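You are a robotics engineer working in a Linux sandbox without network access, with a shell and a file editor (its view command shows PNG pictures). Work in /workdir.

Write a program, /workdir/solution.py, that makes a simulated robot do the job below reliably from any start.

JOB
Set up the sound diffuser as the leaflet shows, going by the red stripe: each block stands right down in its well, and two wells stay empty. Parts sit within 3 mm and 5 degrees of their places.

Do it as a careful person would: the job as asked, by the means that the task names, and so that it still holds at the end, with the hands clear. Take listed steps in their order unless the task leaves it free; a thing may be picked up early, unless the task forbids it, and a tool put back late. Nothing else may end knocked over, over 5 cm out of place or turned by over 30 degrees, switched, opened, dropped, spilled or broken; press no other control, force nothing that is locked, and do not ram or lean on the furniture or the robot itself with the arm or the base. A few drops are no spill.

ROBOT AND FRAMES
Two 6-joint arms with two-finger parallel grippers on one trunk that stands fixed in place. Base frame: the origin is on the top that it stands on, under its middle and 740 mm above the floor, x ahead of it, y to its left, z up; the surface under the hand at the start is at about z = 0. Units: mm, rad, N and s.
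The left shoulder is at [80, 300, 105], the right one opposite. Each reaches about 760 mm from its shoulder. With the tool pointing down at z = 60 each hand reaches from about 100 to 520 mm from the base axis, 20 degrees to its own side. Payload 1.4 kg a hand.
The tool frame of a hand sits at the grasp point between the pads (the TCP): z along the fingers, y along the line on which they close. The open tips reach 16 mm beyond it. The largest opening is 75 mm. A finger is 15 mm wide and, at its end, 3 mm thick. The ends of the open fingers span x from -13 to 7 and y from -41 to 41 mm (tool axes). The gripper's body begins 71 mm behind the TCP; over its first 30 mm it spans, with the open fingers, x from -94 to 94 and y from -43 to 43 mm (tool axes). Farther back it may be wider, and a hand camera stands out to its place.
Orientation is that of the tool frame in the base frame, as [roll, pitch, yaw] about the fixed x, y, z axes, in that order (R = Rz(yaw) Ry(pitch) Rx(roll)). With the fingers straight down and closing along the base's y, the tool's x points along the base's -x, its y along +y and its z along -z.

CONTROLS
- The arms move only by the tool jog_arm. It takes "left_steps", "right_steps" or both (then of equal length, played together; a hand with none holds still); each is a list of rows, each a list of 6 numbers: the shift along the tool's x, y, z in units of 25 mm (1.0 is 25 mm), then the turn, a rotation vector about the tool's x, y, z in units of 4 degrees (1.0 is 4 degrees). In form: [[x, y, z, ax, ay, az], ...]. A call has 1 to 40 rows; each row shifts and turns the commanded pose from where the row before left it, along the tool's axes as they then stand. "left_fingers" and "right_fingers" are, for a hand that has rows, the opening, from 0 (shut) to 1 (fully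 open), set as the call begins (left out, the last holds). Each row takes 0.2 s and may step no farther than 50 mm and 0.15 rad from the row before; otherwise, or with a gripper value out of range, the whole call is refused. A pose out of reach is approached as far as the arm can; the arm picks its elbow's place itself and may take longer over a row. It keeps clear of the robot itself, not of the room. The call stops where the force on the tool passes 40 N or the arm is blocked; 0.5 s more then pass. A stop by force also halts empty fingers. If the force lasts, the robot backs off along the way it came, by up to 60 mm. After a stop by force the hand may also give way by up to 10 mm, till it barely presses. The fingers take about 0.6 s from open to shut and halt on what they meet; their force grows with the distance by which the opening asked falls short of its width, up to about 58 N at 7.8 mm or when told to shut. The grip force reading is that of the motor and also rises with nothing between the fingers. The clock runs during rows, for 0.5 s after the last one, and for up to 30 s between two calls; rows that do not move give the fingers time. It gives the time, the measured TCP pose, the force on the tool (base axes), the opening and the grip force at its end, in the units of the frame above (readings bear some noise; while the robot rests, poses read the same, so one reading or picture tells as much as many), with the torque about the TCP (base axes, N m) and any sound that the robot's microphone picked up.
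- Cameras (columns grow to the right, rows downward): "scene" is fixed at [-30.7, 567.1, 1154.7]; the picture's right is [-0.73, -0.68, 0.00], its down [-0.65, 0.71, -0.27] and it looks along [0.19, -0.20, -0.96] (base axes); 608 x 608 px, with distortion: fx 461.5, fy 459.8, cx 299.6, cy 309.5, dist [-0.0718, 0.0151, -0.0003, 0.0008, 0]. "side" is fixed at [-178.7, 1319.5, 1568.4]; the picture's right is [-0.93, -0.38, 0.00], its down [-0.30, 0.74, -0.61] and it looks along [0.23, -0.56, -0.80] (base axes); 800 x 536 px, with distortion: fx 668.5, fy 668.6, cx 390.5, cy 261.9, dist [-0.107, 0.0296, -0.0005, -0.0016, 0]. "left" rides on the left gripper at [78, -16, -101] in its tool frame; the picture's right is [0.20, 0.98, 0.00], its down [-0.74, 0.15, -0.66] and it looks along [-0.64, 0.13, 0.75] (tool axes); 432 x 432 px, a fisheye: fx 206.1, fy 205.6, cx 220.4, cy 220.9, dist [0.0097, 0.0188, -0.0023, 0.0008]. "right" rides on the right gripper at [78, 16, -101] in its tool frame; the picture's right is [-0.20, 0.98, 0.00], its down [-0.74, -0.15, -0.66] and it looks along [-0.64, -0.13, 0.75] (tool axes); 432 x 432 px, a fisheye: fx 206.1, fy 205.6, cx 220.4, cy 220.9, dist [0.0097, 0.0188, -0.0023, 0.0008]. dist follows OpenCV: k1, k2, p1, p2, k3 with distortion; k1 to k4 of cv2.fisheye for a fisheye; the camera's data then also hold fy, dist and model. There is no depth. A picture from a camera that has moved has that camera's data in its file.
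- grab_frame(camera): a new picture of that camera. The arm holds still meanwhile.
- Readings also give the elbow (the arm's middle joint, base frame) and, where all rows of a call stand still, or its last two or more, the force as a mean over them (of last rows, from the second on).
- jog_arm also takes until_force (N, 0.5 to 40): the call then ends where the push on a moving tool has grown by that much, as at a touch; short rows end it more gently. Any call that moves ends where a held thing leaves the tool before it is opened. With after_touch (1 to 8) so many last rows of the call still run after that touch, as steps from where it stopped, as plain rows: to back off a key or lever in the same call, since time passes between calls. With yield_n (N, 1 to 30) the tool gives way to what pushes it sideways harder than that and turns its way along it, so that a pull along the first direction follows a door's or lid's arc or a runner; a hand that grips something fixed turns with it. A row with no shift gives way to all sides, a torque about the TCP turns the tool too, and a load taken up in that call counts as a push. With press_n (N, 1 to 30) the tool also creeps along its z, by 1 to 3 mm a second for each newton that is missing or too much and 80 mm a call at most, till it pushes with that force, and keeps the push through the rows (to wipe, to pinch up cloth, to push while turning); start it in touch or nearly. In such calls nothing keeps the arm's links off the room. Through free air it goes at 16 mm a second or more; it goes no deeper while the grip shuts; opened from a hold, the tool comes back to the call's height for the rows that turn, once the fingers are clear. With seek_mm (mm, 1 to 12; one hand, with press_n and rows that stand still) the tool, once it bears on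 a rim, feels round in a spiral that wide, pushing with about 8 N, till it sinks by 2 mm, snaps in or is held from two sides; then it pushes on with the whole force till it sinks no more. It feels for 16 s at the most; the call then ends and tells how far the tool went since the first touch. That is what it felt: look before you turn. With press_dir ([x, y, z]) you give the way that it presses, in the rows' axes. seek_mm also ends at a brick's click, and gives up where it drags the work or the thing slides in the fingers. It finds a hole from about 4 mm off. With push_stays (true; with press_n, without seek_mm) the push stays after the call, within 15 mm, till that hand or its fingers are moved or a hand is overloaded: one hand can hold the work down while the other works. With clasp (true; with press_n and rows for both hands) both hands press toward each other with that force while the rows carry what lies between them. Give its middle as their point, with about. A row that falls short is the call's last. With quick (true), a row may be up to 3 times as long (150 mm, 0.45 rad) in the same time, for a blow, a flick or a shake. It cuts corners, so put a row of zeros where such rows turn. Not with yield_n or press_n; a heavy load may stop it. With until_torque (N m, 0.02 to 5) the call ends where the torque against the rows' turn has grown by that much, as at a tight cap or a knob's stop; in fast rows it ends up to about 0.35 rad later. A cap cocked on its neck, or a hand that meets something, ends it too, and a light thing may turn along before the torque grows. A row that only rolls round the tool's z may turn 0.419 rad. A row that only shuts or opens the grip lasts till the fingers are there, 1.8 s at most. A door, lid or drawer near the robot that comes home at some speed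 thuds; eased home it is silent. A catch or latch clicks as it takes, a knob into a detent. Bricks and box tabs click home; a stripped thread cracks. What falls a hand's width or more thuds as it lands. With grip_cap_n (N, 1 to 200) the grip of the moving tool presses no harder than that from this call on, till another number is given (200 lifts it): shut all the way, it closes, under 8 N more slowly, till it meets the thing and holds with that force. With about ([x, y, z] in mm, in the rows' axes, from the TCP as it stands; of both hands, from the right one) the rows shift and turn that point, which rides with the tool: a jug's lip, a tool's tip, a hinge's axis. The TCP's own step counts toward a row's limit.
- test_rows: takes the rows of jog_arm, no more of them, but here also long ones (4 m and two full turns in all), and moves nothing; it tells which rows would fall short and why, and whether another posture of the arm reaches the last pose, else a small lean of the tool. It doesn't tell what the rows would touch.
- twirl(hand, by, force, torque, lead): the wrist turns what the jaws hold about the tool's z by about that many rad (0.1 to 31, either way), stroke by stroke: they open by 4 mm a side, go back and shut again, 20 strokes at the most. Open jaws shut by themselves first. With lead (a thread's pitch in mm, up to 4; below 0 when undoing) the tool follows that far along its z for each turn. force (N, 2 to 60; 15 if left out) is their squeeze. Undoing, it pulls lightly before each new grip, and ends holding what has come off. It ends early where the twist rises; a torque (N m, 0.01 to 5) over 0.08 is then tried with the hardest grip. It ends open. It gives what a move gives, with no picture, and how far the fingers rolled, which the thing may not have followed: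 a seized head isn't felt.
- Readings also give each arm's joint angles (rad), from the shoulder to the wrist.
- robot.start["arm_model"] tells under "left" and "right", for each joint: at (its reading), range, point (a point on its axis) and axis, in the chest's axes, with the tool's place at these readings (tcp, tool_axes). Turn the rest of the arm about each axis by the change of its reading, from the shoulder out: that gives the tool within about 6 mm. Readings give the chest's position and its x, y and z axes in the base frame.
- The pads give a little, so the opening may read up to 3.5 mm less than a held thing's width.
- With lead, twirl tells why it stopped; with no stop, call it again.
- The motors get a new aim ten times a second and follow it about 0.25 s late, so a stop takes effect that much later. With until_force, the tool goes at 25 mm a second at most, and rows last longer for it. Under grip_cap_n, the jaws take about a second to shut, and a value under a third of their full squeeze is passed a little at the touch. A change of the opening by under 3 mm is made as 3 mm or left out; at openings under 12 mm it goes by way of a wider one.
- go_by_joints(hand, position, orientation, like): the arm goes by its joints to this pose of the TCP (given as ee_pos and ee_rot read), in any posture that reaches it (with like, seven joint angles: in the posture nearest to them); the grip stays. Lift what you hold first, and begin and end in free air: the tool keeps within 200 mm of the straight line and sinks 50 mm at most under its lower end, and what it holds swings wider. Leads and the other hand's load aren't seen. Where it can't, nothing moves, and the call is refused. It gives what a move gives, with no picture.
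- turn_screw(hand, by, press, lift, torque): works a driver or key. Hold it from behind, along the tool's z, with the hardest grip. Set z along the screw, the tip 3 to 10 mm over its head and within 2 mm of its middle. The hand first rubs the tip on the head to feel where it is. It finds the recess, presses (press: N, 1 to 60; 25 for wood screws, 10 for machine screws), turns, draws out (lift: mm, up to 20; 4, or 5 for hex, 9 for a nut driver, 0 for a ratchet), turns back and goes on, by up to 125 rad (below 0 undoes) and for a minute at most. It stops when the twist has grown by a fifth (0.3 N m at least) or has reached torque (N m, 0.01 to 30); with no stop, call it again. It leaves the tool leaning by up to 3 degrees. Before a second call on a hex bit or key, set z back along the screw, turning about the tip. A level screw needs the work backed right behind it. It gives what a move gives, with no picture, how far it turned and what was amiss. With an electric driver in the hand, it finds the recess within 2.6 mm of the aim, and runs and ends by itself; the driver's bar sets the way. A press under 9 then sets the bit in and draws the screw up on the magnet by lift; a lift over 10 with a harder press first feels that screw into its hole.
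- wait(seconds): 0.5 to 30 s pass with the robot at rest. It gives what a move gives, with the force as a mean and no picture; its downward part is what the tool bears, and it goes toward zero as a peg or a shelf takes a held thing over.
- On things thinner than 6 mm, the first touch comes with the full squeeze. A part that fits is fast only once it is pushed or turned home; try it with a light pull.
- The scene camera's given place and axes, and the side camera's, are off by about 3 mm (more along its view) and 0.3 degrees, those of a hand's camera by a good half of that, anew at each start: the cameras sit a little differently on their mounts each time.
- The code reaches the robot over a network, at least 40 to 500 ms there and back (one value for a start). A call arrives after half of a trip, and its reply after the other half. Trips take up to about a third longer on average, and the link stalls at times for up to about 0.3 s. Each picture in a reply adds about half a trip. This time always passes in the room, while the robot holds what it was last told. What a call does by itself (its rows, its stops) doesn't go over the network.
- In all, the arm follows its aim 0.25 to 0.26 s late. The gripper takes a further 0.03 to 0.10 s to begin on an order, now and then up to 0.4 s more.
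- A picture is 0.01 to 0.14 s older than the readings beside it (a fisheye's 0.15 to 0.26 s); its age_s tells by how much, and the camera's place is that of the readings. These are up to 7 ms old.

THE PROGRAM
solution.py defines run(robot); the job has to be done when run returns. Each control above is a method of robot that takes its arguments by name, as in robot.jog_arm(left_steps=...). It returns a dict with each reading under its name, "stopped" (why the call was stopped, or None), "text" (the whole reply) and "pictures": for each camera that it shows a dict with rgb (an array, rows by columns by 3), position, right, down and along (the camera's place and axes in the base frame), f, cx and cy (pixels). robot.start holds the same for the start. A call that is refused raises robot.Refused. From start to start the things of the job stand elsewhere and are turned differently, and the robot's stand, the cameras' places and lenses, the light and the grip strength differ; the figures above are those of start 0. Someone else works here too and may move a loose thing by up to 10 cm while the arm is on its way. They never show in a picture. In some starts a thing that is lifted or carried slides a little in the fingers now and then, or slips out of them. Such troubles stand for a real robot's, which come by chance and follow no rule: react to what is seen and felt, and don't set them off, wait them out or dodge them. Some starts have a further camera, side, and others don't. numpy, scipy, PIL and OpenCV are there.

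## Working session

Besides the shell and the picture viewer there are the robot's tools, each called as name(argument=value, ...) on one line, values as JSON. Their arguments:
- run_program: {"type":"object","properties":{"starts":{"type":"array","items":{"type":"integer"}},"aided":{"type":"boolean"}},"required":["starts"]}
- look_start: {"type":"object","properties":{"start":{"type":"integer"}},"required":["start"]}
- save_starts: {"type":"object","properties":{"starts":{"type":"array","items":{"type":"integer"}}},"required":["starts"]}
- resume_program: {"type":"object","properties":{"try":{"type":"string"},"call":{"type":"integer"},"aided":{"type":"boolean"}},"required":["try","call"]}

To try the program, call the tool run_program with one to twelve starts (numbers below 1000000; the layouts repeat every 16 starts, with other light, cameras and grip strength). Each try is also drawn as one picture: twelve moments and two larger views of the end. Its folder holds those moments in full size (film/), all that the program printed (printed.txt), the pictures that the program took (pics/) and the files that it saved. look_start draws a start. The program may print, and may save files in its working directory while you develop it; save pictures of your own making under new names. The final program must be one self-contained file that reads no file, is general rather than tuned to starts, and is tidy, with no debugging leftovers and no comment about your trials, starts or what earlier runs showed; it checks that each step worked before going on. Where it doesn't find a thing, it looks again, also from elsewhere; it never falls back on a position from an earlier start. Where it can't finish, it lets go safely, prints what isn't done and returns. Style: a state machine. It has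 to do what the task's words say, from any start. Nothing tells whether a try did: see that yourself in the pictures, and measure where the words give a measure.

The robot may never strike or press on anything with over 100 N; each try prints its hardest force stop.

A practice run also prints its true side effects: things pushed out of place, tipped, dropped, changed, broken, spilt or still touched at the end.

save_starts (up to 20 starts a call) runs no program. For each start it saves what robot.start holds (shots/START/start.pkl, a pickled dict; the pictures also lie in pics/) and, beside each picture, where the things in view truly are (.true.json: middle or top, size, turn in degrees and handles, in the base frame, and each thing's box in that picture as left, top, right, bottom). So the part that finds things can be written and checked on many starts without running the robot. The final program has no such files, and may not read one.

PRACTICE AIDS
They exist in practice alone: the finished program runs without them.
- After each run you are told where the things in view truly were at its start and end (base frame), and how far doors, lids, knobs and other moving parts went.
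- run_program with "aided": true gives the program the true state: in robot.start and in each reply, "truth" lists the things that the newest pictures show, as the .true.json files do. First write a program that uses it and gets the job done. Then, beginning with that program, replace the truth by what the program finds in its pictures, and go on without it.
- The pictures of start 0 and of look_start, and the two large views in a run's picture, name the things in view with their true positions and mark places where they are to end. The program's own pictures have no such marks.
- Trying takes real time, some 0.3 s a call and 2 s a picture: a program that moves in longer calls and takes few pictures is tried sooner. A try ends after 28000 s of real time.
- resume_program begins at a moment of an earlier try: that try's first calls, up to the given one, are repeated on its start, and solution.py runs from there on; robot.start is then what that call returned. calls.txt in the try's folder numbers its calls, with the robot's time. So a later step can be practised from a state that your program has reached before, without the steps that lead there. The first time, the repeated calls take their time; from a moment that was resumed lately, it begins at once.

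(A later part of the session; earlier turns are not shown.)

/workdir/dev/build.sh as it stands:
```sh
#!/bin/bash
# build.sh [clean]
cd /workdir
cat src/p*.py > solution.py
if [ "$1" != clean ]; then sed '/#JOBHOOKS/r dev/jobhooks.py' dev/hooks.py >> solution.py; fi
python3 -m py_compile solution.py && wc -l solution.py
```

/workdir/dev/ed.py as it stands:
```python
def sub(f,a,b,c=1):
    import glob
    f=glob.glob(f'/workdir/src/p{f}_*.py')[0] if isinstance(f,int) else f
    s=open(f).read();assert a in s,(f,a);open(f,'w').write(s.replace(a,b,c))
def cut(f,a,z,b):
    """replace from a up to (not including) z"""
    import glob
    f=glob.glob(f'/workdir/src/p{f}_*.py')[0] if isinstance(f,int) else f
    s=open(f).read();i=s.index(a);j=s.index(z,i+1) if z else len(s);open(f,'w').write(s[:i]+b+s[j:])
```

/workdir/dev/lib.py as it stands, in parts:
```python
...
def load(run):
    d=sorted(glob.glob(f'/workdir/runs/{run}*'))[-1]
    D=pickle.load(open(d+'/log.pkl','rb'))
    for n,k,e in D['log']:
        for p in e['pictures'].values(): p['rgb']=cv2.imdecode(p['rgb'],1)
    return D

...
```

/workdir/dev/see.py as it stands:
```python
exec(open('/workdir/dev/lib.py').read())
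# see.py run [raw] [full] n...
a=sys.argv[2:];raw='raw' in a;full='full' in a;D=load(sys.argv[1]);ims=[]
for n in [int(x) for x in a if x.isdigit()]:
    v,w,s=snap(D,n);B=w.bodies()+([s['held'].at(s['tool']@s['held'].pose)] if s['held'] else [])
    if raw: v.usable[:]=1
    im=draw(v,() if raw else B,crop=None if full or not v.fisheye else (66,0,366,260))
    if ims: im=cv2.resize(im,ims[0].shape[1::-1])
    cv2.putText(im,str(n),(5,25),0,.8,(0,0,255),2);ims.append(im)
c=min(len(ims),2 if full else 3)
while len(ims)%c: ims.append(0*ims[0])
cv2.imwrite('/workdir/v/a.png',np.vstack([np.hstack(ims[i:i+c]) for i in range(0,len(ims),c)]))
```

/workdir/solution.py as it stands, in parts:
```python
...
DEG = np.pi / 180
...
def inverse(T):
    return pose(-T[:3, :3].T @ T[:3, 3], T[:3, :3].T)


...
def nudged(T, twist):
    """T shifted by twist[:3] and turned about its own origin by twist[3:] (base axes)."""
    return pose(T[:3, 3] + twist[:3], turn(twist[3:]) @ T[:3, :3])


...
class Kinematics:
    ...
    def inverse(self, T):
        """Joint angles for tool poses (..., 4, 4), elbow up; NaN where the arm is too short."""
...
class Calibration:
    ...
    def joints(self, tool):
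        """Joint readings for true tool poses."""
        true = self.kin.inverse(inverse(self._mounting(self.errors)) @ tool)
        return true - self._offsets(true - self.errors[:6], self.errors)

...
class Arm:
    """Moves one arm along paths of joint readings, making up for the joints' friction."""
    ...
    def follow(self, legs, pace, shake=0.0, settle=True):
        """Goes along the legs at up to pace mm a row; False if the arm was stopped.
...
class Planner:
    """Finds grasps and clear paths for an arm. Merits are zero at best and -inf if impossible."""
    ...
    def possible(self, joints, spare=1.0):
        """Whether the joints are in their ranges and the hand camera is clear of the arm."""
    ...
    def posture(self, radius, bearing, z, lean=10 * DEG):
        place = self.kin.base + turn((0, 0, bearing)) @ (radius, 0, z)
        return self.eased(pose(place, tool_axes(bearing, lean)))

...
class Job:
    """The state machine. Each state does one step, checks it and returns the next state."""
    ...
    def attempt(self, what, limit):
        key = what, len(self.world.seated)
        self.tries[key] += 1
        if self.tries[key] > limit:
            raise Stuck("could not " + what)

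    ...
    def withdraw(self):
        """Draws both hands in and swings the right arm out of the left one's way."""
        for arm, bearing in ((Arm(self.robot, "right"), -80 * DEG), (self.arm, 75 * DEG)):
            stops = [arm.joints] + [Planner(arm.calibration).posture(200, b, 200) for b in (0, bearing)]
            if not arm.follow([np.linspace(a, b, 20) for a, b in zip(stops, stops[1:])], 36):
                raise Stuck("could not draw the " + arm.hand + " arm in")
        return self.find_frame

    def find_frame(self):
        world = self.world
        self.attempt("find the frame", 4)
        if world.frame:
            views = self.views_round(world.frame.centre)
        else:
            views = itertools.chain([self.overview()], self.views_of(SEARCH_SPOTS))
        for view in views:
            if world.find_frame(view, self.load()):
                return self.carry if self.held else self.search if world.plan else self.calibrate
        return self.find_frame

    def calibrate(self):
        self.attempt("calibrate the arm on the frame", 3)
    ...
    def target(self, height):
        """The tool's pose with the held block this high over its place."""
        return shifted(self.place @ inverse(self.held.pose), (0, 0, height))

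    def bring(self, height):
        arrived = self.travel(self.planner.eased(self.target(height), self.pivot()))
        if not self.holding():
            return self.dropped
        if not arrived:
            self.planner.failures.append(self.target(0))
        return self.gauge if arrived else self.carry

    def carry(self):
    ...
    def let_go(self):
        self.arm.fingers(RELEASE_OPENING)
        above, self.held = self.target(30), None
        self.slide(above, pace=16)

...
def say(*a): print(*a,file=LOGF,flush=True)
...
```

```bash
cd /workdir && grep -n "move 153" -B8 -A6 runs/018_start7/log.txt | cut -c1-200; grep -l "307" runs/0*/printed.txt; python3 - <<'E'
import pickle,glob
for r in sorted(glob.glob('/workdir/runs/*start10')):
    try: D=pickle.load(open(r+'/log.pkl','rb'))
    except Exception as e: print(r,e);continue
    last=None
    for n,x in enumerate(D['log'],1):
        e=x[2] if isinstance(x,tuple) else x.get('d',{})
        for t in e.get('truth') or []:
            if 'frame' in t['name'] and t['centre']!=last: print(r,n,t['centre'],t['yaw'],e.get('left_ee_pos'));last=t['centre']
E
```

```text
191-   move 146 t 509.3 [233.4 229.2  95.2] err [-0.4 -0.1 -0.8  0.   0.1 -0.1] F [-1.0, 0.1, -1.4] w 46.2 
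192-RELEASE 147 -> choose 
193-CHOOSE 147 -> approach o(181,706,40|36,0|1.2) (1, 0) grasp [ 0. -0. 26.] lean 8 head 126 gap [13.7]
194-   fingers 48.0 49.0 0.1 [-0.7, -0.11, -0.81]
195-   move 150 t 522.6 [180.8 705.4 109.4] err [-0.5 -0.7  1.3 -0.   0.  -0. ] F [-0.6, -3.6, -2.3] w 49.0 
196-   confirm 151 13  
197-APPROACH 151 -> take o(181,706,40|36,0|1.2) (1, 0) grasp [ 0. -0. 26.] lean 8 head 126 gap [13.7]
198-   move 152 t 526.7 [181.1 705.  102.6] err [-0.2 -1.  -0.5 -0.1 -0.   0.1] F [-0.8, -2.8, -0.6] w 49.0 
199:   move 153 t 530.6 [197.8 713.7  86.5] err [16.9  7.7 20.8  3.6 -4.6 -0.5] F [0.8, -4.0, 3.7] w 49.3 
200-   move 154 t 534.4 [181.2 705.3 108.6] err [-0.1 -0.7  0.5  0.  -0.1 -0.1] F [-0.3, -2.0, -0.4] w 49.0 
201-TAKE 154 -> choose 
202-CHOOSE 154 -> approach o(181,706,40|36,0|1.2) (1, 0) grasp [ 0. -0. 26.] lean 8 head 126 gap [13.7]
203-   fingers 48.0 49.0 0.0 [-0.56, -1.89, -1.1]
204-   move 156 t 539.6 [181.1 706.8 107.6] err [-0.2  0.8 -0.5 -0.  -0.2  0. ] F [0.4, -1.4, -1.3] w 49.0 
205-   confirm 157 13  
/workdir/runs/004_start10 1 [260.0, 260.0, 20.0] -90.0 [331.6, 295.9, 169.0]
/workdir/runs/004_start10 6 [307.0, 254.0, 20.0] -82.0 [229.5, 260.3, 69.9]
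/workdir/runs/012_start10 1 [260.0, 260.0, 20.0] -90.0 [258.3, 300.2, 199.9]
/workdir/runs/017_start10 1 [260.0, 260.0, 20.0] -90.0 [398.3, 294.8, 128.6]
```

```bash
cd /workdir && python3 - <<'E'
exec(open('/workdir/dev/ed.py').read())
sub(7,'''        for arm, bearing in ((Arm(self.robot, "right"), -80 * DEG), (self.arm, 75 * DEG)):
            stops = [arm.joints] + [Planner(arm.calibration).posture(200, b, 200) for b in (0, bearing)]
''','''        for arm, radius, bearing in ((Arm(self.robot, "right"), 270, -70), (self.arm, 200, 75)):
            planner = Planner(arm.calibration)
            stops = [arm.joints] + [planner.posture(radius, b * DEG, 200) for b in (0, bearing)]
''')
sub(7,'''        world = self.world
        self.attempt("find the frame", 4)
''','''        """Finds the frame at the start, and again whenever it may have been moved."""
        world = self.world
''')
sub(7,'''self.search if world.plan else self.calibrate
        return self.find_frame
''','''self.search if world.plan else self.calibrate
        self.attempt("find the frame", 1)
        return self.find_frame
''')
sub(7,'''        if not arrived:
            self.planner.failures.append(self.target(0))
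        return self.gauge if arrived else self.carry
''','''        if arrived:
            return self.gauge
        self.planner.failures.append(self.target(0))
        self.misses += 1
        return self.find_frame
''')
E
cat > dev/drag.py <<'E'

_release=Job.release
def release(s):
    if not hasattr(s,'drags'):
        rng=np.random.default_rng(int(abs(s.robot.start['pictures']['scene']['position'][0])*100));g=rng.choice([-1,1])
        s.drags={int(rng.integers(0,7)):(50,6*g),int(rng.integers(7,15)):(-rng.uniform(45,85),-9*g)}
    w=s.world
    if len(w.seated) not in s.drags: return _release(s)
    d,a=s.drags.pop(len(w.seated));F=w.frame.pose;T=s.arm.tool
    path=[s.arm.joints]+[s.calibration.joints(nudged(F,np.r_[d*k,0,0,0,0,a*k*DEG])@inverse(F)@T) for k in np.linspace(0,1,12)[1:]]
    ok=np.cumprod([1]+[s.planner.possible(q,0.5) for q in path[1:]])
    if ok.sum()<5: s.drags[len(w.seated)+1]=(d,a);return _release(s)
    s.arm.follow([np.array(path)[ok>0]],5)
    s.arm.follow([np.array([s.arm.joints]*2)],5)
    s.place=s.load()[0].pose;s.let_go();w.seated.append(s.well)
    say('DRAG',len(REC.log),d,a)
    return s.choose
Job.release=release
E
dev/build.sh && cat dev/drag.py >> solution.py && python3 -m py_compile solution.py; cat dev/sum.py
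```

```text
2207 solution.py
import sys,re,glob
# one line per block: states in short
S=dict(CHOOSE='C',APPROACH='A',TAKE='T',CARRY='c',GAUGE='g',ALIGN='a',INSERT='I',RELEASE='R',SURVEY='',SEARCH='[S]',REARRANGE='X',PARK='p',SET_DOWN='D',MISSED='[M]',FIND_FRAME='[F]',DROPPED='[DROP]',CALIBRATE='[cal]',READ_PLAN='[read]',WITHDRAW='',FINISH='[fin]')
for d in sorted(sum((glob.glob(f'/workdir/runs/{a}*') for a in sys.argv[1:]),[])):
    out=''
    for l in open(d+'/log.txt'):
        m=re.match(r'([A-Z_]+) (\d+) -> (\w+) ?(.*)',l)
        if m:
            out+=S.get(m[1],'['+m[1].lower()+']')
            if m[1]=='APPROACH' and m[3]=='take': out+='<'+m[4][0]+''.join(re.findall(r'\((\d), (\d)\)',m[4])[0] if re.findall(r'\((\d), (\d)\)',m[4]) else '')+'>'
            if m[1]=='RELEASE': out+=m[2]+' '
        elif l.startswith('   aim'): out+='.'
        elif '!!' in l: out+='!'
        elif 'NO ROUTE' in l or 'NO LINE' in l: out+='?'
        elif re.match(r'\S*(Error|Stuck|Refused)',l): out+=' '+l.strip()
    print(d.split('/')[-1],out)
```

run_program(starts=[23,24,25,26,27,28], aided=true)

```text
start 23: the program ran to its end; ended at 1537 s after 546 calls; force stops 0; side effects: df block16 is still touched; picture: runs/021_start23/film.png
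truly, at the start (base frame, mm): diffuser frame middle [260.0, 260.0, 20.0], turned -90.0 degrees; short block middle [181.0, 499.0, 28.0], turned -95.0 degrees; short block middle [181.0, 88.0, 28.0], turned -88.0 degrees; short block middle [181.0, 566.0, 28.0], turned -92.0 degrees; short block middle [181.0, -180.0, 28.0], turned -85.0 degrees; short block middle [181.0, -113.0, 28.0], turned -89.0 degrees; medium block middle [181.0, 432.0, 40.0], turned -93.0 degrees; medium block middle [181.0, 633.0, 40.0], turned -86.0 degrees; medium block middle [181.0, 700.0, 40.0], turned -90.0 degrees; medium block middle [181.0, 21.0, 40.0], turned -94.0 degrees; long block middle [181.0, -46.0, 53.0], turned -87.0 degrees; long block middle [251.0, 466.0, 53.0], turned -91.0 degrees; long block middle [251.0, -146.0, 53.0], turned -95.0 degrees; long block middle [251.0, -79.0, 53.0], turned -88.0 degrees; extra long block middle [251.0, 600.0, 65.0], turned -92.0 degrees; extra long block middle [251.0, 667.0, 65.0], turned -85.0 degrees
truly, at the end (base frame, mm): diffuser frame middle [265.0, 260.0, 20.0], turned -91.0 degrees; short block middle [204.0, 302.0, 48.0], turned 89.0 degrees; short block middle [285.0, 178.0, 48.0], turned 90.0 degrees; short block middle [286.0, 342.0, 48.0], turned 89.0 degrees; short block middle [244.0, 219.0, 48.0], turned -1.0 degrees; short block middle [327.0, 301.0, 48.0], turned -1.0 degrees; medium block middle [326.0, 219.0, 60.0], turned -91.0 degrees; medium block middle [203.0, 179.0, 60.0], turned -1.0 degrees; medium block middle [245.0, 343.0, 60.0], turned 89.0 degrees; medium block middle [245.0, 261.0, 60.0], turned 0.0 degrees; long block middle [245.0, 301.0, 73.0], turned 0.0 degrees; long block middle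 [285.0, 220.0, 73.0], turned 179.0 degrees; long block middle [326.0, 178.0, 73.0], turned -91.0 degrees; long block middle [327.0, 341.0, 73.0], turned 0.0 degrees; extra long block middle [251.0, 600.0, 65.0], turned -92.0 degrees; extra long block middle [44.0, 563.0, 60.0], turned -85.0 degrees
Stopped: could not set the held block down
Not done: the brown block in row 1 from the stripe, well 1 from the left.
Not done: the brown block in row 2 from the stripe, well 5 from the left.
Not done: the brown block in row 3 from the stripe, well 2 from the left.
END t 1536.9 calls 545 real 2480 cpu 95

start 24: the program ran to its end; ended at 1380 s after 444 calls; force stops 0; side effects: none; picture: runs/021_start24/film.png
truly, at the start (base frame, mm): diffuser frame middle [256.0, 261.0, 20.0], turned -89.0 degrees; short block middle [181.0, 499.0, 28.0], turned -95.0 degrees; short block middle [181.0, 88.0, 28.0], turned -88.0 degrees; short block middle [181.0, 566.0, 28.0], turned -92.0 degrees; short block middle [181.0, -180.0, 28.0], turned -85.0 degrees; short block middle [181.0, -113.0, 28.0], turned -89.0 degrees; medium block middle [181.0, 432.0, 40.0], turned -93.0 degrees; medium block middle [181.0, 633.0, 40.0], turned -86.0 degrees; medium block middle [181.0, 700.0, 40.0], turned -90.0 degrees; medium block middle [181.0, 21.0, 40.0], turned -94.0 degrees; long block middle [181.0, -46.0, 53.0], turned -87.0 degrees; long block middle [251.0, 466.0, 53.0], turned -91.0 degrees; long block middle [251.0, -146.0, 53.0], turned -95.0 degrees; long block middle [251.0, -79.0, 53.0], turned -88.0 degrees; extra long block middle [251.0, 600.0, 65.0], turned -92.0 degrees; extra long block middle [251.0, 667.0, 65.0], turned -85.0 degrees
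truly, at the end (base frame, mm): diffuser frame middle [243.0, 263.0, 20.0], turned -90.0 degrees; short block middle [263.0, 181.0, 48.0], turned 90.0 degrees; short block middle [264.0, 344.0, 48.0], turned 90.0 degrees; short block middle [182.0, 304.0, 48.0], turned 90.0 degrees; short block middle [223.0, 222.0, 48.0], turned 0.0 degrees; short block middle [305.0, 304.0, 48.0], turned 0.0 degrees; medium block middle [304.0, 222.0, 60.0], turned -90.0 degrees; medium block middle [182.0, 181.0, 60.0], turned 0.0 degrees; medium block middle [223.0, 345.0, 60.0], turned 90.0 degrees; medium block middle [222.0, 263.0, 60.0], turned 0.0 degrees; long block middle [222.0, 304.0, 73.0], turned 91.0 degrees; long block middle [264.0, 222.0, 73.0], turned -180.0 degrees; long block middle [304.0, 345.0, 73.0], turned 1.0 degrees; long block middle [305.0, 181.0, 73.0], turned -90.0 degrees; extra long block middle [182.0, 222.0, 85.0], turned -180.0 degrees; extra long block middle [263.0, 304.0, 85.0], turned -179.0 degrees
Stopped: could not find the frame
Not done: the brown block in row 1 from the stripe, well 1 from the left.
Not done: the brown block in row 2 from the stripe, well 5 from the left.
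END t 1380.0 calls 444 real 1899 cpu 156

start 25: the program ran to its end; ended at 1499 s after 485 calls; force stops 0; side effects: none; picture: runs/021_start25/film.png
truly, at the start (base frame, mm): diffuser frame middle [260.0, 260.0, 20.0], turned -90.0 degrees; short block middle [181.0, 499.0, 28.0], turned -95.0 degrees; short block middle [181.0, 88.0, 28.0], turned -88.0 degrees; short block middle [181.0, 566.0, 28.0], turned -92.0 degrees; short block middle [181.0, -180.0, 28.0], turned -85.0 degrees; short block middle [181.0, -113.0, 28.0], turned -89.0 degrees; medium block middle [181.0, 432.0, 40.0], turned -93.0 degrees; medium block middle [181.0, 633.0, 40.0], turned -86.0 degrees; medium block middle [181.0, 700.0, 40.0], turned -90.0 degrees; medium block middle [181.0, 21.0, 40.0], turned -94.0 degrees; long block middle [181.0, -46.0, 53.0], turned -87.0 degrees; long block middle [251.0, 466.0, 53.0], turned -91.0 degrees; long block middle [251.0, -146.0, 53.0], turned -95.0 degrees; long block middle [251.0, -79.0, 53.0], turned -88.0 degrees; extra long block middle [251.0, 600.0, 65.0], turned -92.0 degrees; extra long block middle [251.0, 667.0, 65.0], turned -85.0 degrees
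truly, at the end (base frame, mm): diffuser frame middle [232.0, 260.0, 20.0], turned -89.0 degrees; short block middle [170.0, 300.0, 48.0], turned 91.0 degrees; short block middle [255.0, 178.0, 48.0], turned 92.0 degrees; short block middle [213.0, 219.0, 48.0], turned 91.0 degrees; short block middle [293.0, 302.0, 48.0], turned 1.0 degrees; short block middle [251.0, 342.0, 48.0], turned 91.0 degrees; medium block middle [295.0, 220.0, 60.0], turned -179.0 degrees; medium block middle [173.0, 176.0, 60.0], turned 1.0 degrees; medium block middle [210.0, 341.0, 60.0], turned 91.0 degrees; medium block middle [212.0, 260.0, 60.0], turned 1.0 degrees; long block middle [254.0, 219.0, 73.0], turned -89.0 degrees; long block middle [296.0, 179.0, 73.0], turned 92.0 degrees; long block middle [211.0, 301.0, 73.0], turned 2.0 degrees; long block middle [292.0, 343.0, 73.0], turned 1.0 degrees; extra long block middle [251.0, 599.0, 65.0], turned -92.0 degrees; extra long block middle [252.0, 301.0, 85.0], turned -178.0 degrees
Stopped: could not find the frame
Not done: the brown block in row 1 from the stripe, well 1 from the left.
Not done: the brown block in row 1 from the stripe, well 4 from the left.
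END t 1499.0 calls 485 real 2078 cpu 160

start 26: the program ran to its end; ended at 279 s after 77 calls; force stops 0; side effects: none; picture: runs/021_start26/film.png
truly, at the start (base frame, mm): diffuser frame middle [260.0, 260.0, 20.0], turned -90.0 degrees; short block middle [181.0, 499.0, 28.0], turned -95.0 degrees; short block middle [181.0, 88.0, 28.0], turned -88.0 degrees; short block middle [181.0, 566.0, 28.0], turned -92.0 degrees; short block middle [181.0, -180.0, 28.0], turned -85.0 degrees; short block middle [181.0, -113.0, 28.0], turned -89.0 degrees; medium block middle [181.0, 432.0, 40.0], turned -93.0 degrees; medium block middle [181.0, 633.0, 40.0], turned -86.0 degrees; medium block middle [181.0, 700.0, 40.0], turned -90.0 degrees; medium block middle [181.0, 21.0, 40.0], turned -94.0 degrees; long block middle [181.0, -46.0, 53.0], turned -87.0 degrees; long block middle [251.0, 466.0, 53.0], turned -91.0 degrees; long block middle [251.0, -146.0, 53.0], turned -95.0 degrees; long block middle [251.0, -79.0, 53.0], turned -88.0 degrees; extra long block middle [251.0, 600.0, 65.0], turned -92.0 degrees; extra long block middle [251.0, 667.0, 65.0], turned -85.0 degrees
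truly, at the end (base frame, mm): diffuser frame middle [260.0, 260.0, 20.0], turned -90.0 degrees; short block middle [181.0, 499.0, 28.0], turned -95.0 degrees; short block middle [181.0, 88.0, 28.0], turned -88.0 degrees; short block middle [181.0, 566.0, 28.0], turned -92.0 degrees; short block middle [181.0, -180.0, 28.0], turned -85.0 degrees; short block middle [181.0, -113.0, 28.0], turned -89.0 degrees; medium block middle [181.0, 432.0, 40.0], turned -93.0 degrees; medium block middle [181.0, 633.0, 40.0], turned -86.0 degrees; medium block middle [181.0, 700.0, 40.0], turned -90.0 degrees; medium block middle [181.0, 21.0, 40.0], turned -94.0 degrees; long block middle [181.0, -46.0, 53.0], turned -87.0 degrees; long block middle [251.0, 466.0, 53.0], turned -91.0 degrees; long block middle [251.0, -146.0, 53.0], turned -95.0 degrees; long block middle [251.0, -79.0, 53.0], turned -88.0 degrees; extra long block middle [251.0, 600.0, 65.0], turned -92.0 degrees; extra long block middle [251.0, 667.0, 65.0], turned -85.0 degrees
Stopped: could not find the frame
Not done: no block has been set.
END t 278.9 calls 77 real 361 cpu 65

start 27: the program ran to its end; ended at 1433 s after 456 calls; force stops 0; side effects: none; picture: runs/021_start27/film.png
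truly, at the start (base frame, mm): diffuser frame middle [260.0, 260.0, 20.0], turned -90.0 degrees; short block middle [181.0, 499.0, 28.0], turned -95.0 degrees; short block middle [181.0, 88.0, 28.0], turned -88.0 degrees; short block middle [181.0, 566.0, 28.0], turned -92.0 degrees; short block middle [181.0, -180.0, 28.0], turned -85.0 degrees; short block middle [181.0, -113.0, 28.0], turned -89.0 degrees; medium block middle [181.0, 432.0, 40.0], turned -93.0 degrees; medium block middle [181.0, 633.0, 40.0], turned -86.0 degrees; medium block middle [181.0, 700.0, 40.0], turned -90.0 degrees; medium block middle [181.0, 21.0, 40.0], turned -94.0 degrees; long block middle [181.0, -46.0, 53.0], turned -87.0 degrees; long block middle [251.0, 466.0, 53.0], turned -91.0 degrees; long block middle [251.0, -146.0, 53.0], turned -95.0 degrees; long block middle [251.0, -79.0, 53.0], turned -88.0 degrees; extra long block middle [251.0, 600.0, 65.0], turned -92.0 degrees; extra long block middle [251.0, 667.0, 65.0], turned -85.0 degrees
truly, at the end (base frame, mm): diffuser frame middle [266.0, 265.0, 20.0], turned -93.0 degrees; short block middle [206.0, 309.0, 48.0], turned 88.0 degrees; short block middle [282.0, 183.0, 48.0], turned 88.0 degrees; short block middle [243.0, 226.0, 48.0], turned 87.0 degrees; short block middle [329.0, 303.0, 48.0], turned -3.0 degrees; short block middle [290.0, 346.0, 48.0], turned 87.0 degrees; medium block middle [325.0, 222.0, 60.0], turned -93.0 degrees; medium block middle [201.0, 187.0, 60.0], turned 88.0 degrees; medium block middle [249.0, 348.0, 60.0], turned 87.0 degrees; medium block middle [245.0, 266.0, 60.0], turned 178.0 degrees; long block middle [246.0, 307.0, 73.0], turned 178.0 degrees; long block middle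 [285.0, 224.0, 73.0], turned 178.0 degrees; long block middle [324.0, 180.0, 73.0], turned -93.0 degrees; long block middle [331.0, 344.0, 73.0], turned -3.0 degrees; extra long block middle [242.0, 184.0, 85.0], turned 178.0 degrees; extra long block middle [208.0, 350.0, 85.0], turned 178.0 degrees
Done: all 18 blocks stand in their wells.
END t 1432.5 calls 456 real 1815 cpu 112

start 28: the program ran to its end; ended at 1849 s after 609 calls; force stops 0; side effects: none; picture: runs/021_start28/film.png
truly, at the start (base frame, mm): diffuser frame middle [260.0, 260.0, 20.0], turned -90.0 degrees; short block middle [173.0, 499.0, 28.0], turned -93.0 degrees; short block middle [181.0, 88.0, 28.0], turned -88.0 degrees; short block middle [171.0, 566.0, 28.0], turned -90.0 degrees; short block middle [181.0, -180.0, 28.0], turned -85.0 degrees; short block middle [181.0, -113.0, 28.0], turned -89.0 degrees; medium block middle [175.0, 432.0, 40.0], turned -91.0 degrees; medium block middle [168.0, 633.0, 40.0], turned -84.0 degrees; medium block middle [166.0, 700.0, 40.0], turned -88.0 degrees; medium block middle [181.0, 21.0, 40.0], turned -94.0 degrees; long block middle [181.0, -46.0, 53.0], turned -87.0 degrees; long block middle [244.0, 468.0, 53.0], turned -89.0 degrees; long block middle [251.0, -146.0, 53.0], turned -95.0 degrees; long block middle [251.0, -79.0, 53.0], turned -88.0 degrees; extra long block middle [239.0, 602.0, 65.0], turned -90.0 degrees; extra long block middle [237.0, 668.0, 65.0], turned -83.0 degrees
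truly, at the end (base frame, mm): diffuser frame middle [247.0, 259.0, 20.0], turned -95.0 degrees; short block middle [261.0, 176.0, 48.0], turned 85.0 degrees; short block middle [276.0, 339.0, 48.0], turned 85.0 degrees; short block middle [190.0, 306.0, 48.0], turned 175.0 degrees; short block middle [223.0, 220.0, 48.0], turned -6.0 degrees; short block middle [313.0, 295.0, 48.0], turned -5.0 degrees; medium block middle [305.0, 213.0, 60.0], turned -95.0 degrees; medium block middle [179.0, 183.0, 60.0], turned -5.0 degrees; medium block middle [235.0, 343.0, 60.0], turned 85.0 degrees; medium block middle [227.0, 261.0, 60.0], turned -5.0 degrees; long block middle [230.0, 302.0, 73.0], turned 175.0 degrees; long block middle [264.0, 216.0, 73.0], turned 175.0 degrees; long block middle [316.0, 335.0, 73.0], turned -6.0 degrees; long block middle [301.0, 172.0, 73.0], turned -95.0 degrees; extra long block middle [239.0, 602.0, 65.0], turned -90.0 degrees; extra long block middle [34.0, 652.0, 60.0], turned -86.0 degrees
Stopped: could not set the held block down
Not done: the brown block in row 1 from the stripe, well 1 from the left.
Not done: the brown block in row 2 from the stripe, well 5 from the left.
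END t 1849.2 calls 608 real 2469 cpu 110
```

```bash
cd /workdir && python3 dev/sum.py 021; head -30 runs/021_start26/log.txt | cut -c1-200; grep -h '!!' runs/021*/log.txt | cut -c1-220 | head -20
```

```text
021_start23 [F][cal][read]CA<w01>Tc.g.aIR59 CA<w24>Tc.g.aIR75 CA<w20>Tc.g.aICA<w31>Tc.g...aIR115 CA<w13>Tc.g..aIR133 CA<o33>Tc.g...aIR152 CA<o10>Tc.g..aIR171 CA<o04>Tc.g...aIR193 CA<o12>Tc.g..aIR212 CA<t30>Tc.g..aIR230 CA<t34>Tc.g.aIR246 CA<t23>Tc.g.aIR263 CA<t11>Tc.g....aIc.g.aIR292 CA<b32>Tc.g.aIR308 CA<b03>Tc.g..aI!CA<b00>Tc.g..ac.g.ac.g.ac.g.ac.g.ac.g.ac.g.acpgDCA<b00>Tc.g.ac.g.ac.g.ac.g.ac.g.ac.g.ac.g.acpgDCA<b00>Tc.g..ac.g.ac.g.ac.g.ac.g.ac.g.ac.g.acpgDCA<b00>Tc.g..ac.g.ac.g.ac.g.ac.g.ac.g.a Stuck: could not set the held block down[give_up][fin]
021_start24 [F][cal][read]CA<w24>Tc.g..aIR60 CA[M][S]CA<w01>Tc.g..aICA<w20>Tc.g[F]c.g.aIR113 CA<w31>Tc.g.aIR129 CA<w13>Tc.g..aIR147 CA<o33>Tc.g.aIR162 CA<o10>Tc.g.aIR179 CA<o04>Tc.g.aICA<o12>Tc.g[F]c.g.aIR218 CA<t30>Tc.g.aIR234 CA<t34>Tc.g.aIR249 CA<t23>Tc.g.aIR266 CA<t11>Tc.g!....aIR288 CA<b32>Tc.g.aIR305 CA<b03>Tc.g..aIR323 CA<b21>Tc.g..aIR342 CA<b00>Tc[F] Stuck: could not find the frame[give_up][fin]
021_start25 [F][cal][read]CA<w01>Tc.g.aICA<w13>Tc.g[F]c.g.aIR76 CA[M][S]CA<w24>Tc.g.aIR110 CA<w31>Tc.g.aIR125 CA<w20>Tc.g.aIR142 CA<o33>Tc.g...aIR161 CA<o10>Tc.g.aIR178 CA<o04>Tc.g.aIR196 CA<o12>Tc.g..aIR214 CA<t30>Tc.g..aIR232 CA<t23>Tc.g...aICA<t34>T[M][S]CA<t34>Tc.g[F]c.g...aIc.g.aIR311 CA<t11>Tc..gc.g.aIR330 CA<b32>Tc.g..aIR348 CA<b14>Tc.g...aIR368 CA<b21>Tc.g..aIR386 CA<b00>Tc[F] Stuck: could not find the frame[give_up][fin]
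021_start26 [F] Stuck: could not find the frame[give_up][fin]
021_start27 [F][cal][read][S]CA<w01>Tc.g.aIR90 CA<w13>Tc.g.aIR106 CA<w24>Tc.g..aIR126 CA<w31>Tc.g.aIR141 CA<w20>Tc.g.aIR157 CA<o33>Tc.g.aIR172 CA<o10>Tc.g.aICA<o04>T!c[DROP][S]CA<o12>Tc.g[F]c.g..aIR235 CXA<o>TcpgDCA<o04>Tc.g..aIR267 CA<t30>Tc.g.aIR284 CA<t34>Tc.g.aICA<t23>Tc.g.aIR317 CA<t11>Tc.g....aIc.g..aIc.g.aIc.g.aIR360 CA<b32>Tc.g...aIR381 CA<b03>Tc.g.aIR396 CA<b00>Tc.g.aIR412 CA<b21>Tc.g.aIR429 CA<b14>Tc.g...aIR449 C[inspect][fin]
021_start28 [F][cal][read]CA<w24>Tc.g..aIR60 CA<w20>Tc.g.aIR77 CA<w31>Tc.g.aIR94 CA<w01>Tc.g.aIR110 CA<w13>Tc.g.aIR126 CA<o33>Tc.g...aIR145 CA<o10>Tc.g.aI!CA<o04>Tc.g..aIR182 CA<o12>Tc.g.aIR198 CA<t30>Tc.g.aIR214 CA<t34>Tc.g.aIc..gc.g.aIR240 CA<t23>Tc.g.aIR257 CA<t11>Tc..gc.g...aIR282 CA<b32>Tc.g.aIR298 CA<b03>Tc.g.aICA<b00>Tc.g[F]c.g..ac.g.ac.g.ac.g.ac.g.ac.g.aIc.g.acpgDCA<b21>Tc.g..aIR394 CA<b00>Tc.g!..ac.g.ac.g.ac.g.ac.g.ac..gc.g.ac.g.ac.g.ac.g.ac.g.ac.g.acpgDCA<b00>Tc.?.gc.g.ac.g.ac.g.ac.g.ac.g.ac.g.ac.g.acpgDCA<b00>Tc.g..ac.g.ac.g.ac.g.ac.g.ac.g.aIc.g.acpgDCA<b00>T Stuck: could not set the held block down[give_up][fin]
   move 1 t 6.9 [ 152.8 -554.9  198.9] err [ 0.5 -1.3 -1.1  0.1  0.  -0. ] F [-0.3, 0.2, -0.6] w 75.0 
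   move 2 t 14.4 [110.9 492.5 199.2] err [-0.8 -0.8 -0.8 -0.2  0.  -0.1] F [-1.0, -1.1, -1.4] w 75.0 
WITHDRAW 2 -> find_frame 
   move 3 t 17.5 [111.9 492.8 199.3] err [ 0.2 -0.5 -0.7 -0.3  0.2 -0. ] F [1.4, 1.2, 1.8] w 75.0 
   move 5 t 26.1 [201.9 157.9 199.8] err [ 0.5 -0.8 -0.2  0.2 -0.1 -0.1] F [0.2, -1.0, 0.7] w 75.0 
   move 7 t 33.5 [132.6  29.6 200.2] err [ 0.1 -0.1  0.2 -0.2 -0.1  0.1] F [0.4, -0.8, 0.4] w 75.0 
   move 9 t 39.7 [240.8  86.3 199.2] err [ 0.9  0.6 -0.8  0.2  0.   0.2] F [1.0, -0.5, 0.6] w 75.0 
   move 11 t 45.9 [313.  182.8 199.5] err [-0.8  1.1 -0.5  0.2  0.2 -0.1] F [-0.9, 0.6, -1.0] w 75.0 
   move 13 t 52.4 [340.8 300.8 199.8] err [ 0.8  0.7 -0.2  0.1  0.2  0.2] F [-0.8, -0.5, 0.2] w 75.0 
   move 15 t 58.6 [313.2 417.  200.8] err [-0.6 -1.5  0.8 -0.3  0.1 -0.1] F [-0.5, -0.4, -1.1] w 75.0 
   move 17 t 64.9 [240.8 515.8 200.5] err [ 0.9  1.2  0.5 -0.  -0.   0.3] F [0.5, 1.7, 0.6] w 75.0 
   move 19 t 71.1 [131.7 569.8 199.5] err [-0.8 -0.7 -0.5 -0.2 -0.  -0.2] F [0.6, 0.8, 1.3] w 75.0 
   move 21 t 76.8 [ 12.  575.1 199.5] err [ 0.6 -0.7 -0.5 -0.1  0.   0. ] F [0.6, -1.2, -0.7] w 75.0 
   move 24 t 92.5 [ 177.5 -133.9  196.4] err [ 1.1  0.6 -3.7  0.4 -0.1 -0. ] F [1.9, -3.1, 3.4] w 75.0 
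   move 26 t 99.4 [349.1 -45.5 199.3] err [-0.1 -0.9 -0.7  0.1  0.1 -0.2] F [-0.3, -0.1, -1.3] w 75.0 
   move 28 t 106.8 [467.2 111.2 200.4] err [-0.6  1.2  0.3 -0.  -0.1  0.1] F [2.4, -0.1, 2.0] w 75.0 
   move 30 t 114.0 [510.1 300.1 199.8] err [ 0.2 -0.  -0.2  0.  -0.  -0. ] F [-2.4, 0.8, -1.9] w 75.0 
   move 32 t 121.6 [466.5 489.6 201.8] err [-1.3 -0.6  1.7 -0.2 -0.1 -0.1] F [-2.5, -2.0, -2.7] w 75.0 
   move 34 t 129.3 [348.7 644.1 202.2] err [-0.5 -0.7  2.1  0.3 -0.3  0.1] F [-2.0, -3.8, -2.7] w 75.0 
   move 36 t 136.0 [177.1 733.8 198.4] err [ 0.7 -0.9 -1.7 -0.  -0.1  0.2] F [-1.1, -3.2, -1.3] w 75.0 
   move 38 t 142.6 [-19.1 743.5 198.3] err [-1.   0.3 -1.6 -0.1 -0.   0.2] F [-0.5, 4.8, 2.1] w 75.0 
FIND_FRAME 39 -> find_frame 
   move 40 t 149.6 [112.1 492.8 199.3] err [ 0.4 -0.5 -0.7 -0.2  0.  -0.1] F [0.0, 0.9, -0.8] w 75.0 
   move 42 t 158.0 [201.8 158.9 200.6] err [ 0.4  0.2  0.6 -0.  -0.  -0. ] F [-1.2, -0.5, -1.7] w 75.0 
   move 44 t 165.2 [132.2  28.7 200.2] err [-0.3 -1.   0.2 -0.1  0.  -0.1] F [0.2, -0.1, -0.4] w 75.0 
   move 46 t 171.3 [240.7  85.6 199.3] err [ 0.8 -0.1 -0.7  0.1  0.   0. ] F [1.2, 0.0, 0.9] w 75.0 
   move 48 t 177.5 [312.7 182.2 200.4] err [-1.1  0.5  0.4  0.1  0.1  0.2] F [-1.6, 1.3, -1.8] w 75.0 
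   move 50 t 183.7 [340.6 300.1 199.5] err [ 0.6 -0.  -0.5  0.1  0.   0.3] F [0.2, -1.0, 0.5] w 75.0 
   move 52 t 189.8 [312.6 418.4 200.1] err [-1.2 -0.1  0.1 -0.2  0.2 -0.1] F [-0.9, -0.2, -2.0] w 75.0 
   move 54 t 196.1 [240.3 514.6 199.5] err [ 0.4  0.  -0.5 -0.2 -0.1  0.1] F [0.1, -0.8, -1.2] w 75.0 
   !! REFUSED row 1 steps farther than a row can; nothing moved
   !! 276 jog_arm {'left hand out of reach, approached as far as the arm can': 'row 6 (row 6: joint 4 at its end (1 is at the shoulder); short by 3.0 mm and 0.017 rad)'}
   !! 199 jog_arm {'stopped': 'stopped in row 7 (left hand): the held thing left the tool; the commanded pose is now the measured one', 'stopped in row 7 (left hand)': 'the held thing left the tool; the commanded pose is
   !! REFUSED row 1 steps farther than a row can; nothing moved
   !! 404 jog_arm {'left hand out of reach, approached as far as the arm can': 'row 5 (row 5: joint 4 at its end (1 is at the shoulder); short by 3.0 mm and 0.017 rad)'}
```

```bash
cd /workdir && python3 dev/see.py 021_start26 raw 6
```

```text
(no output)
```

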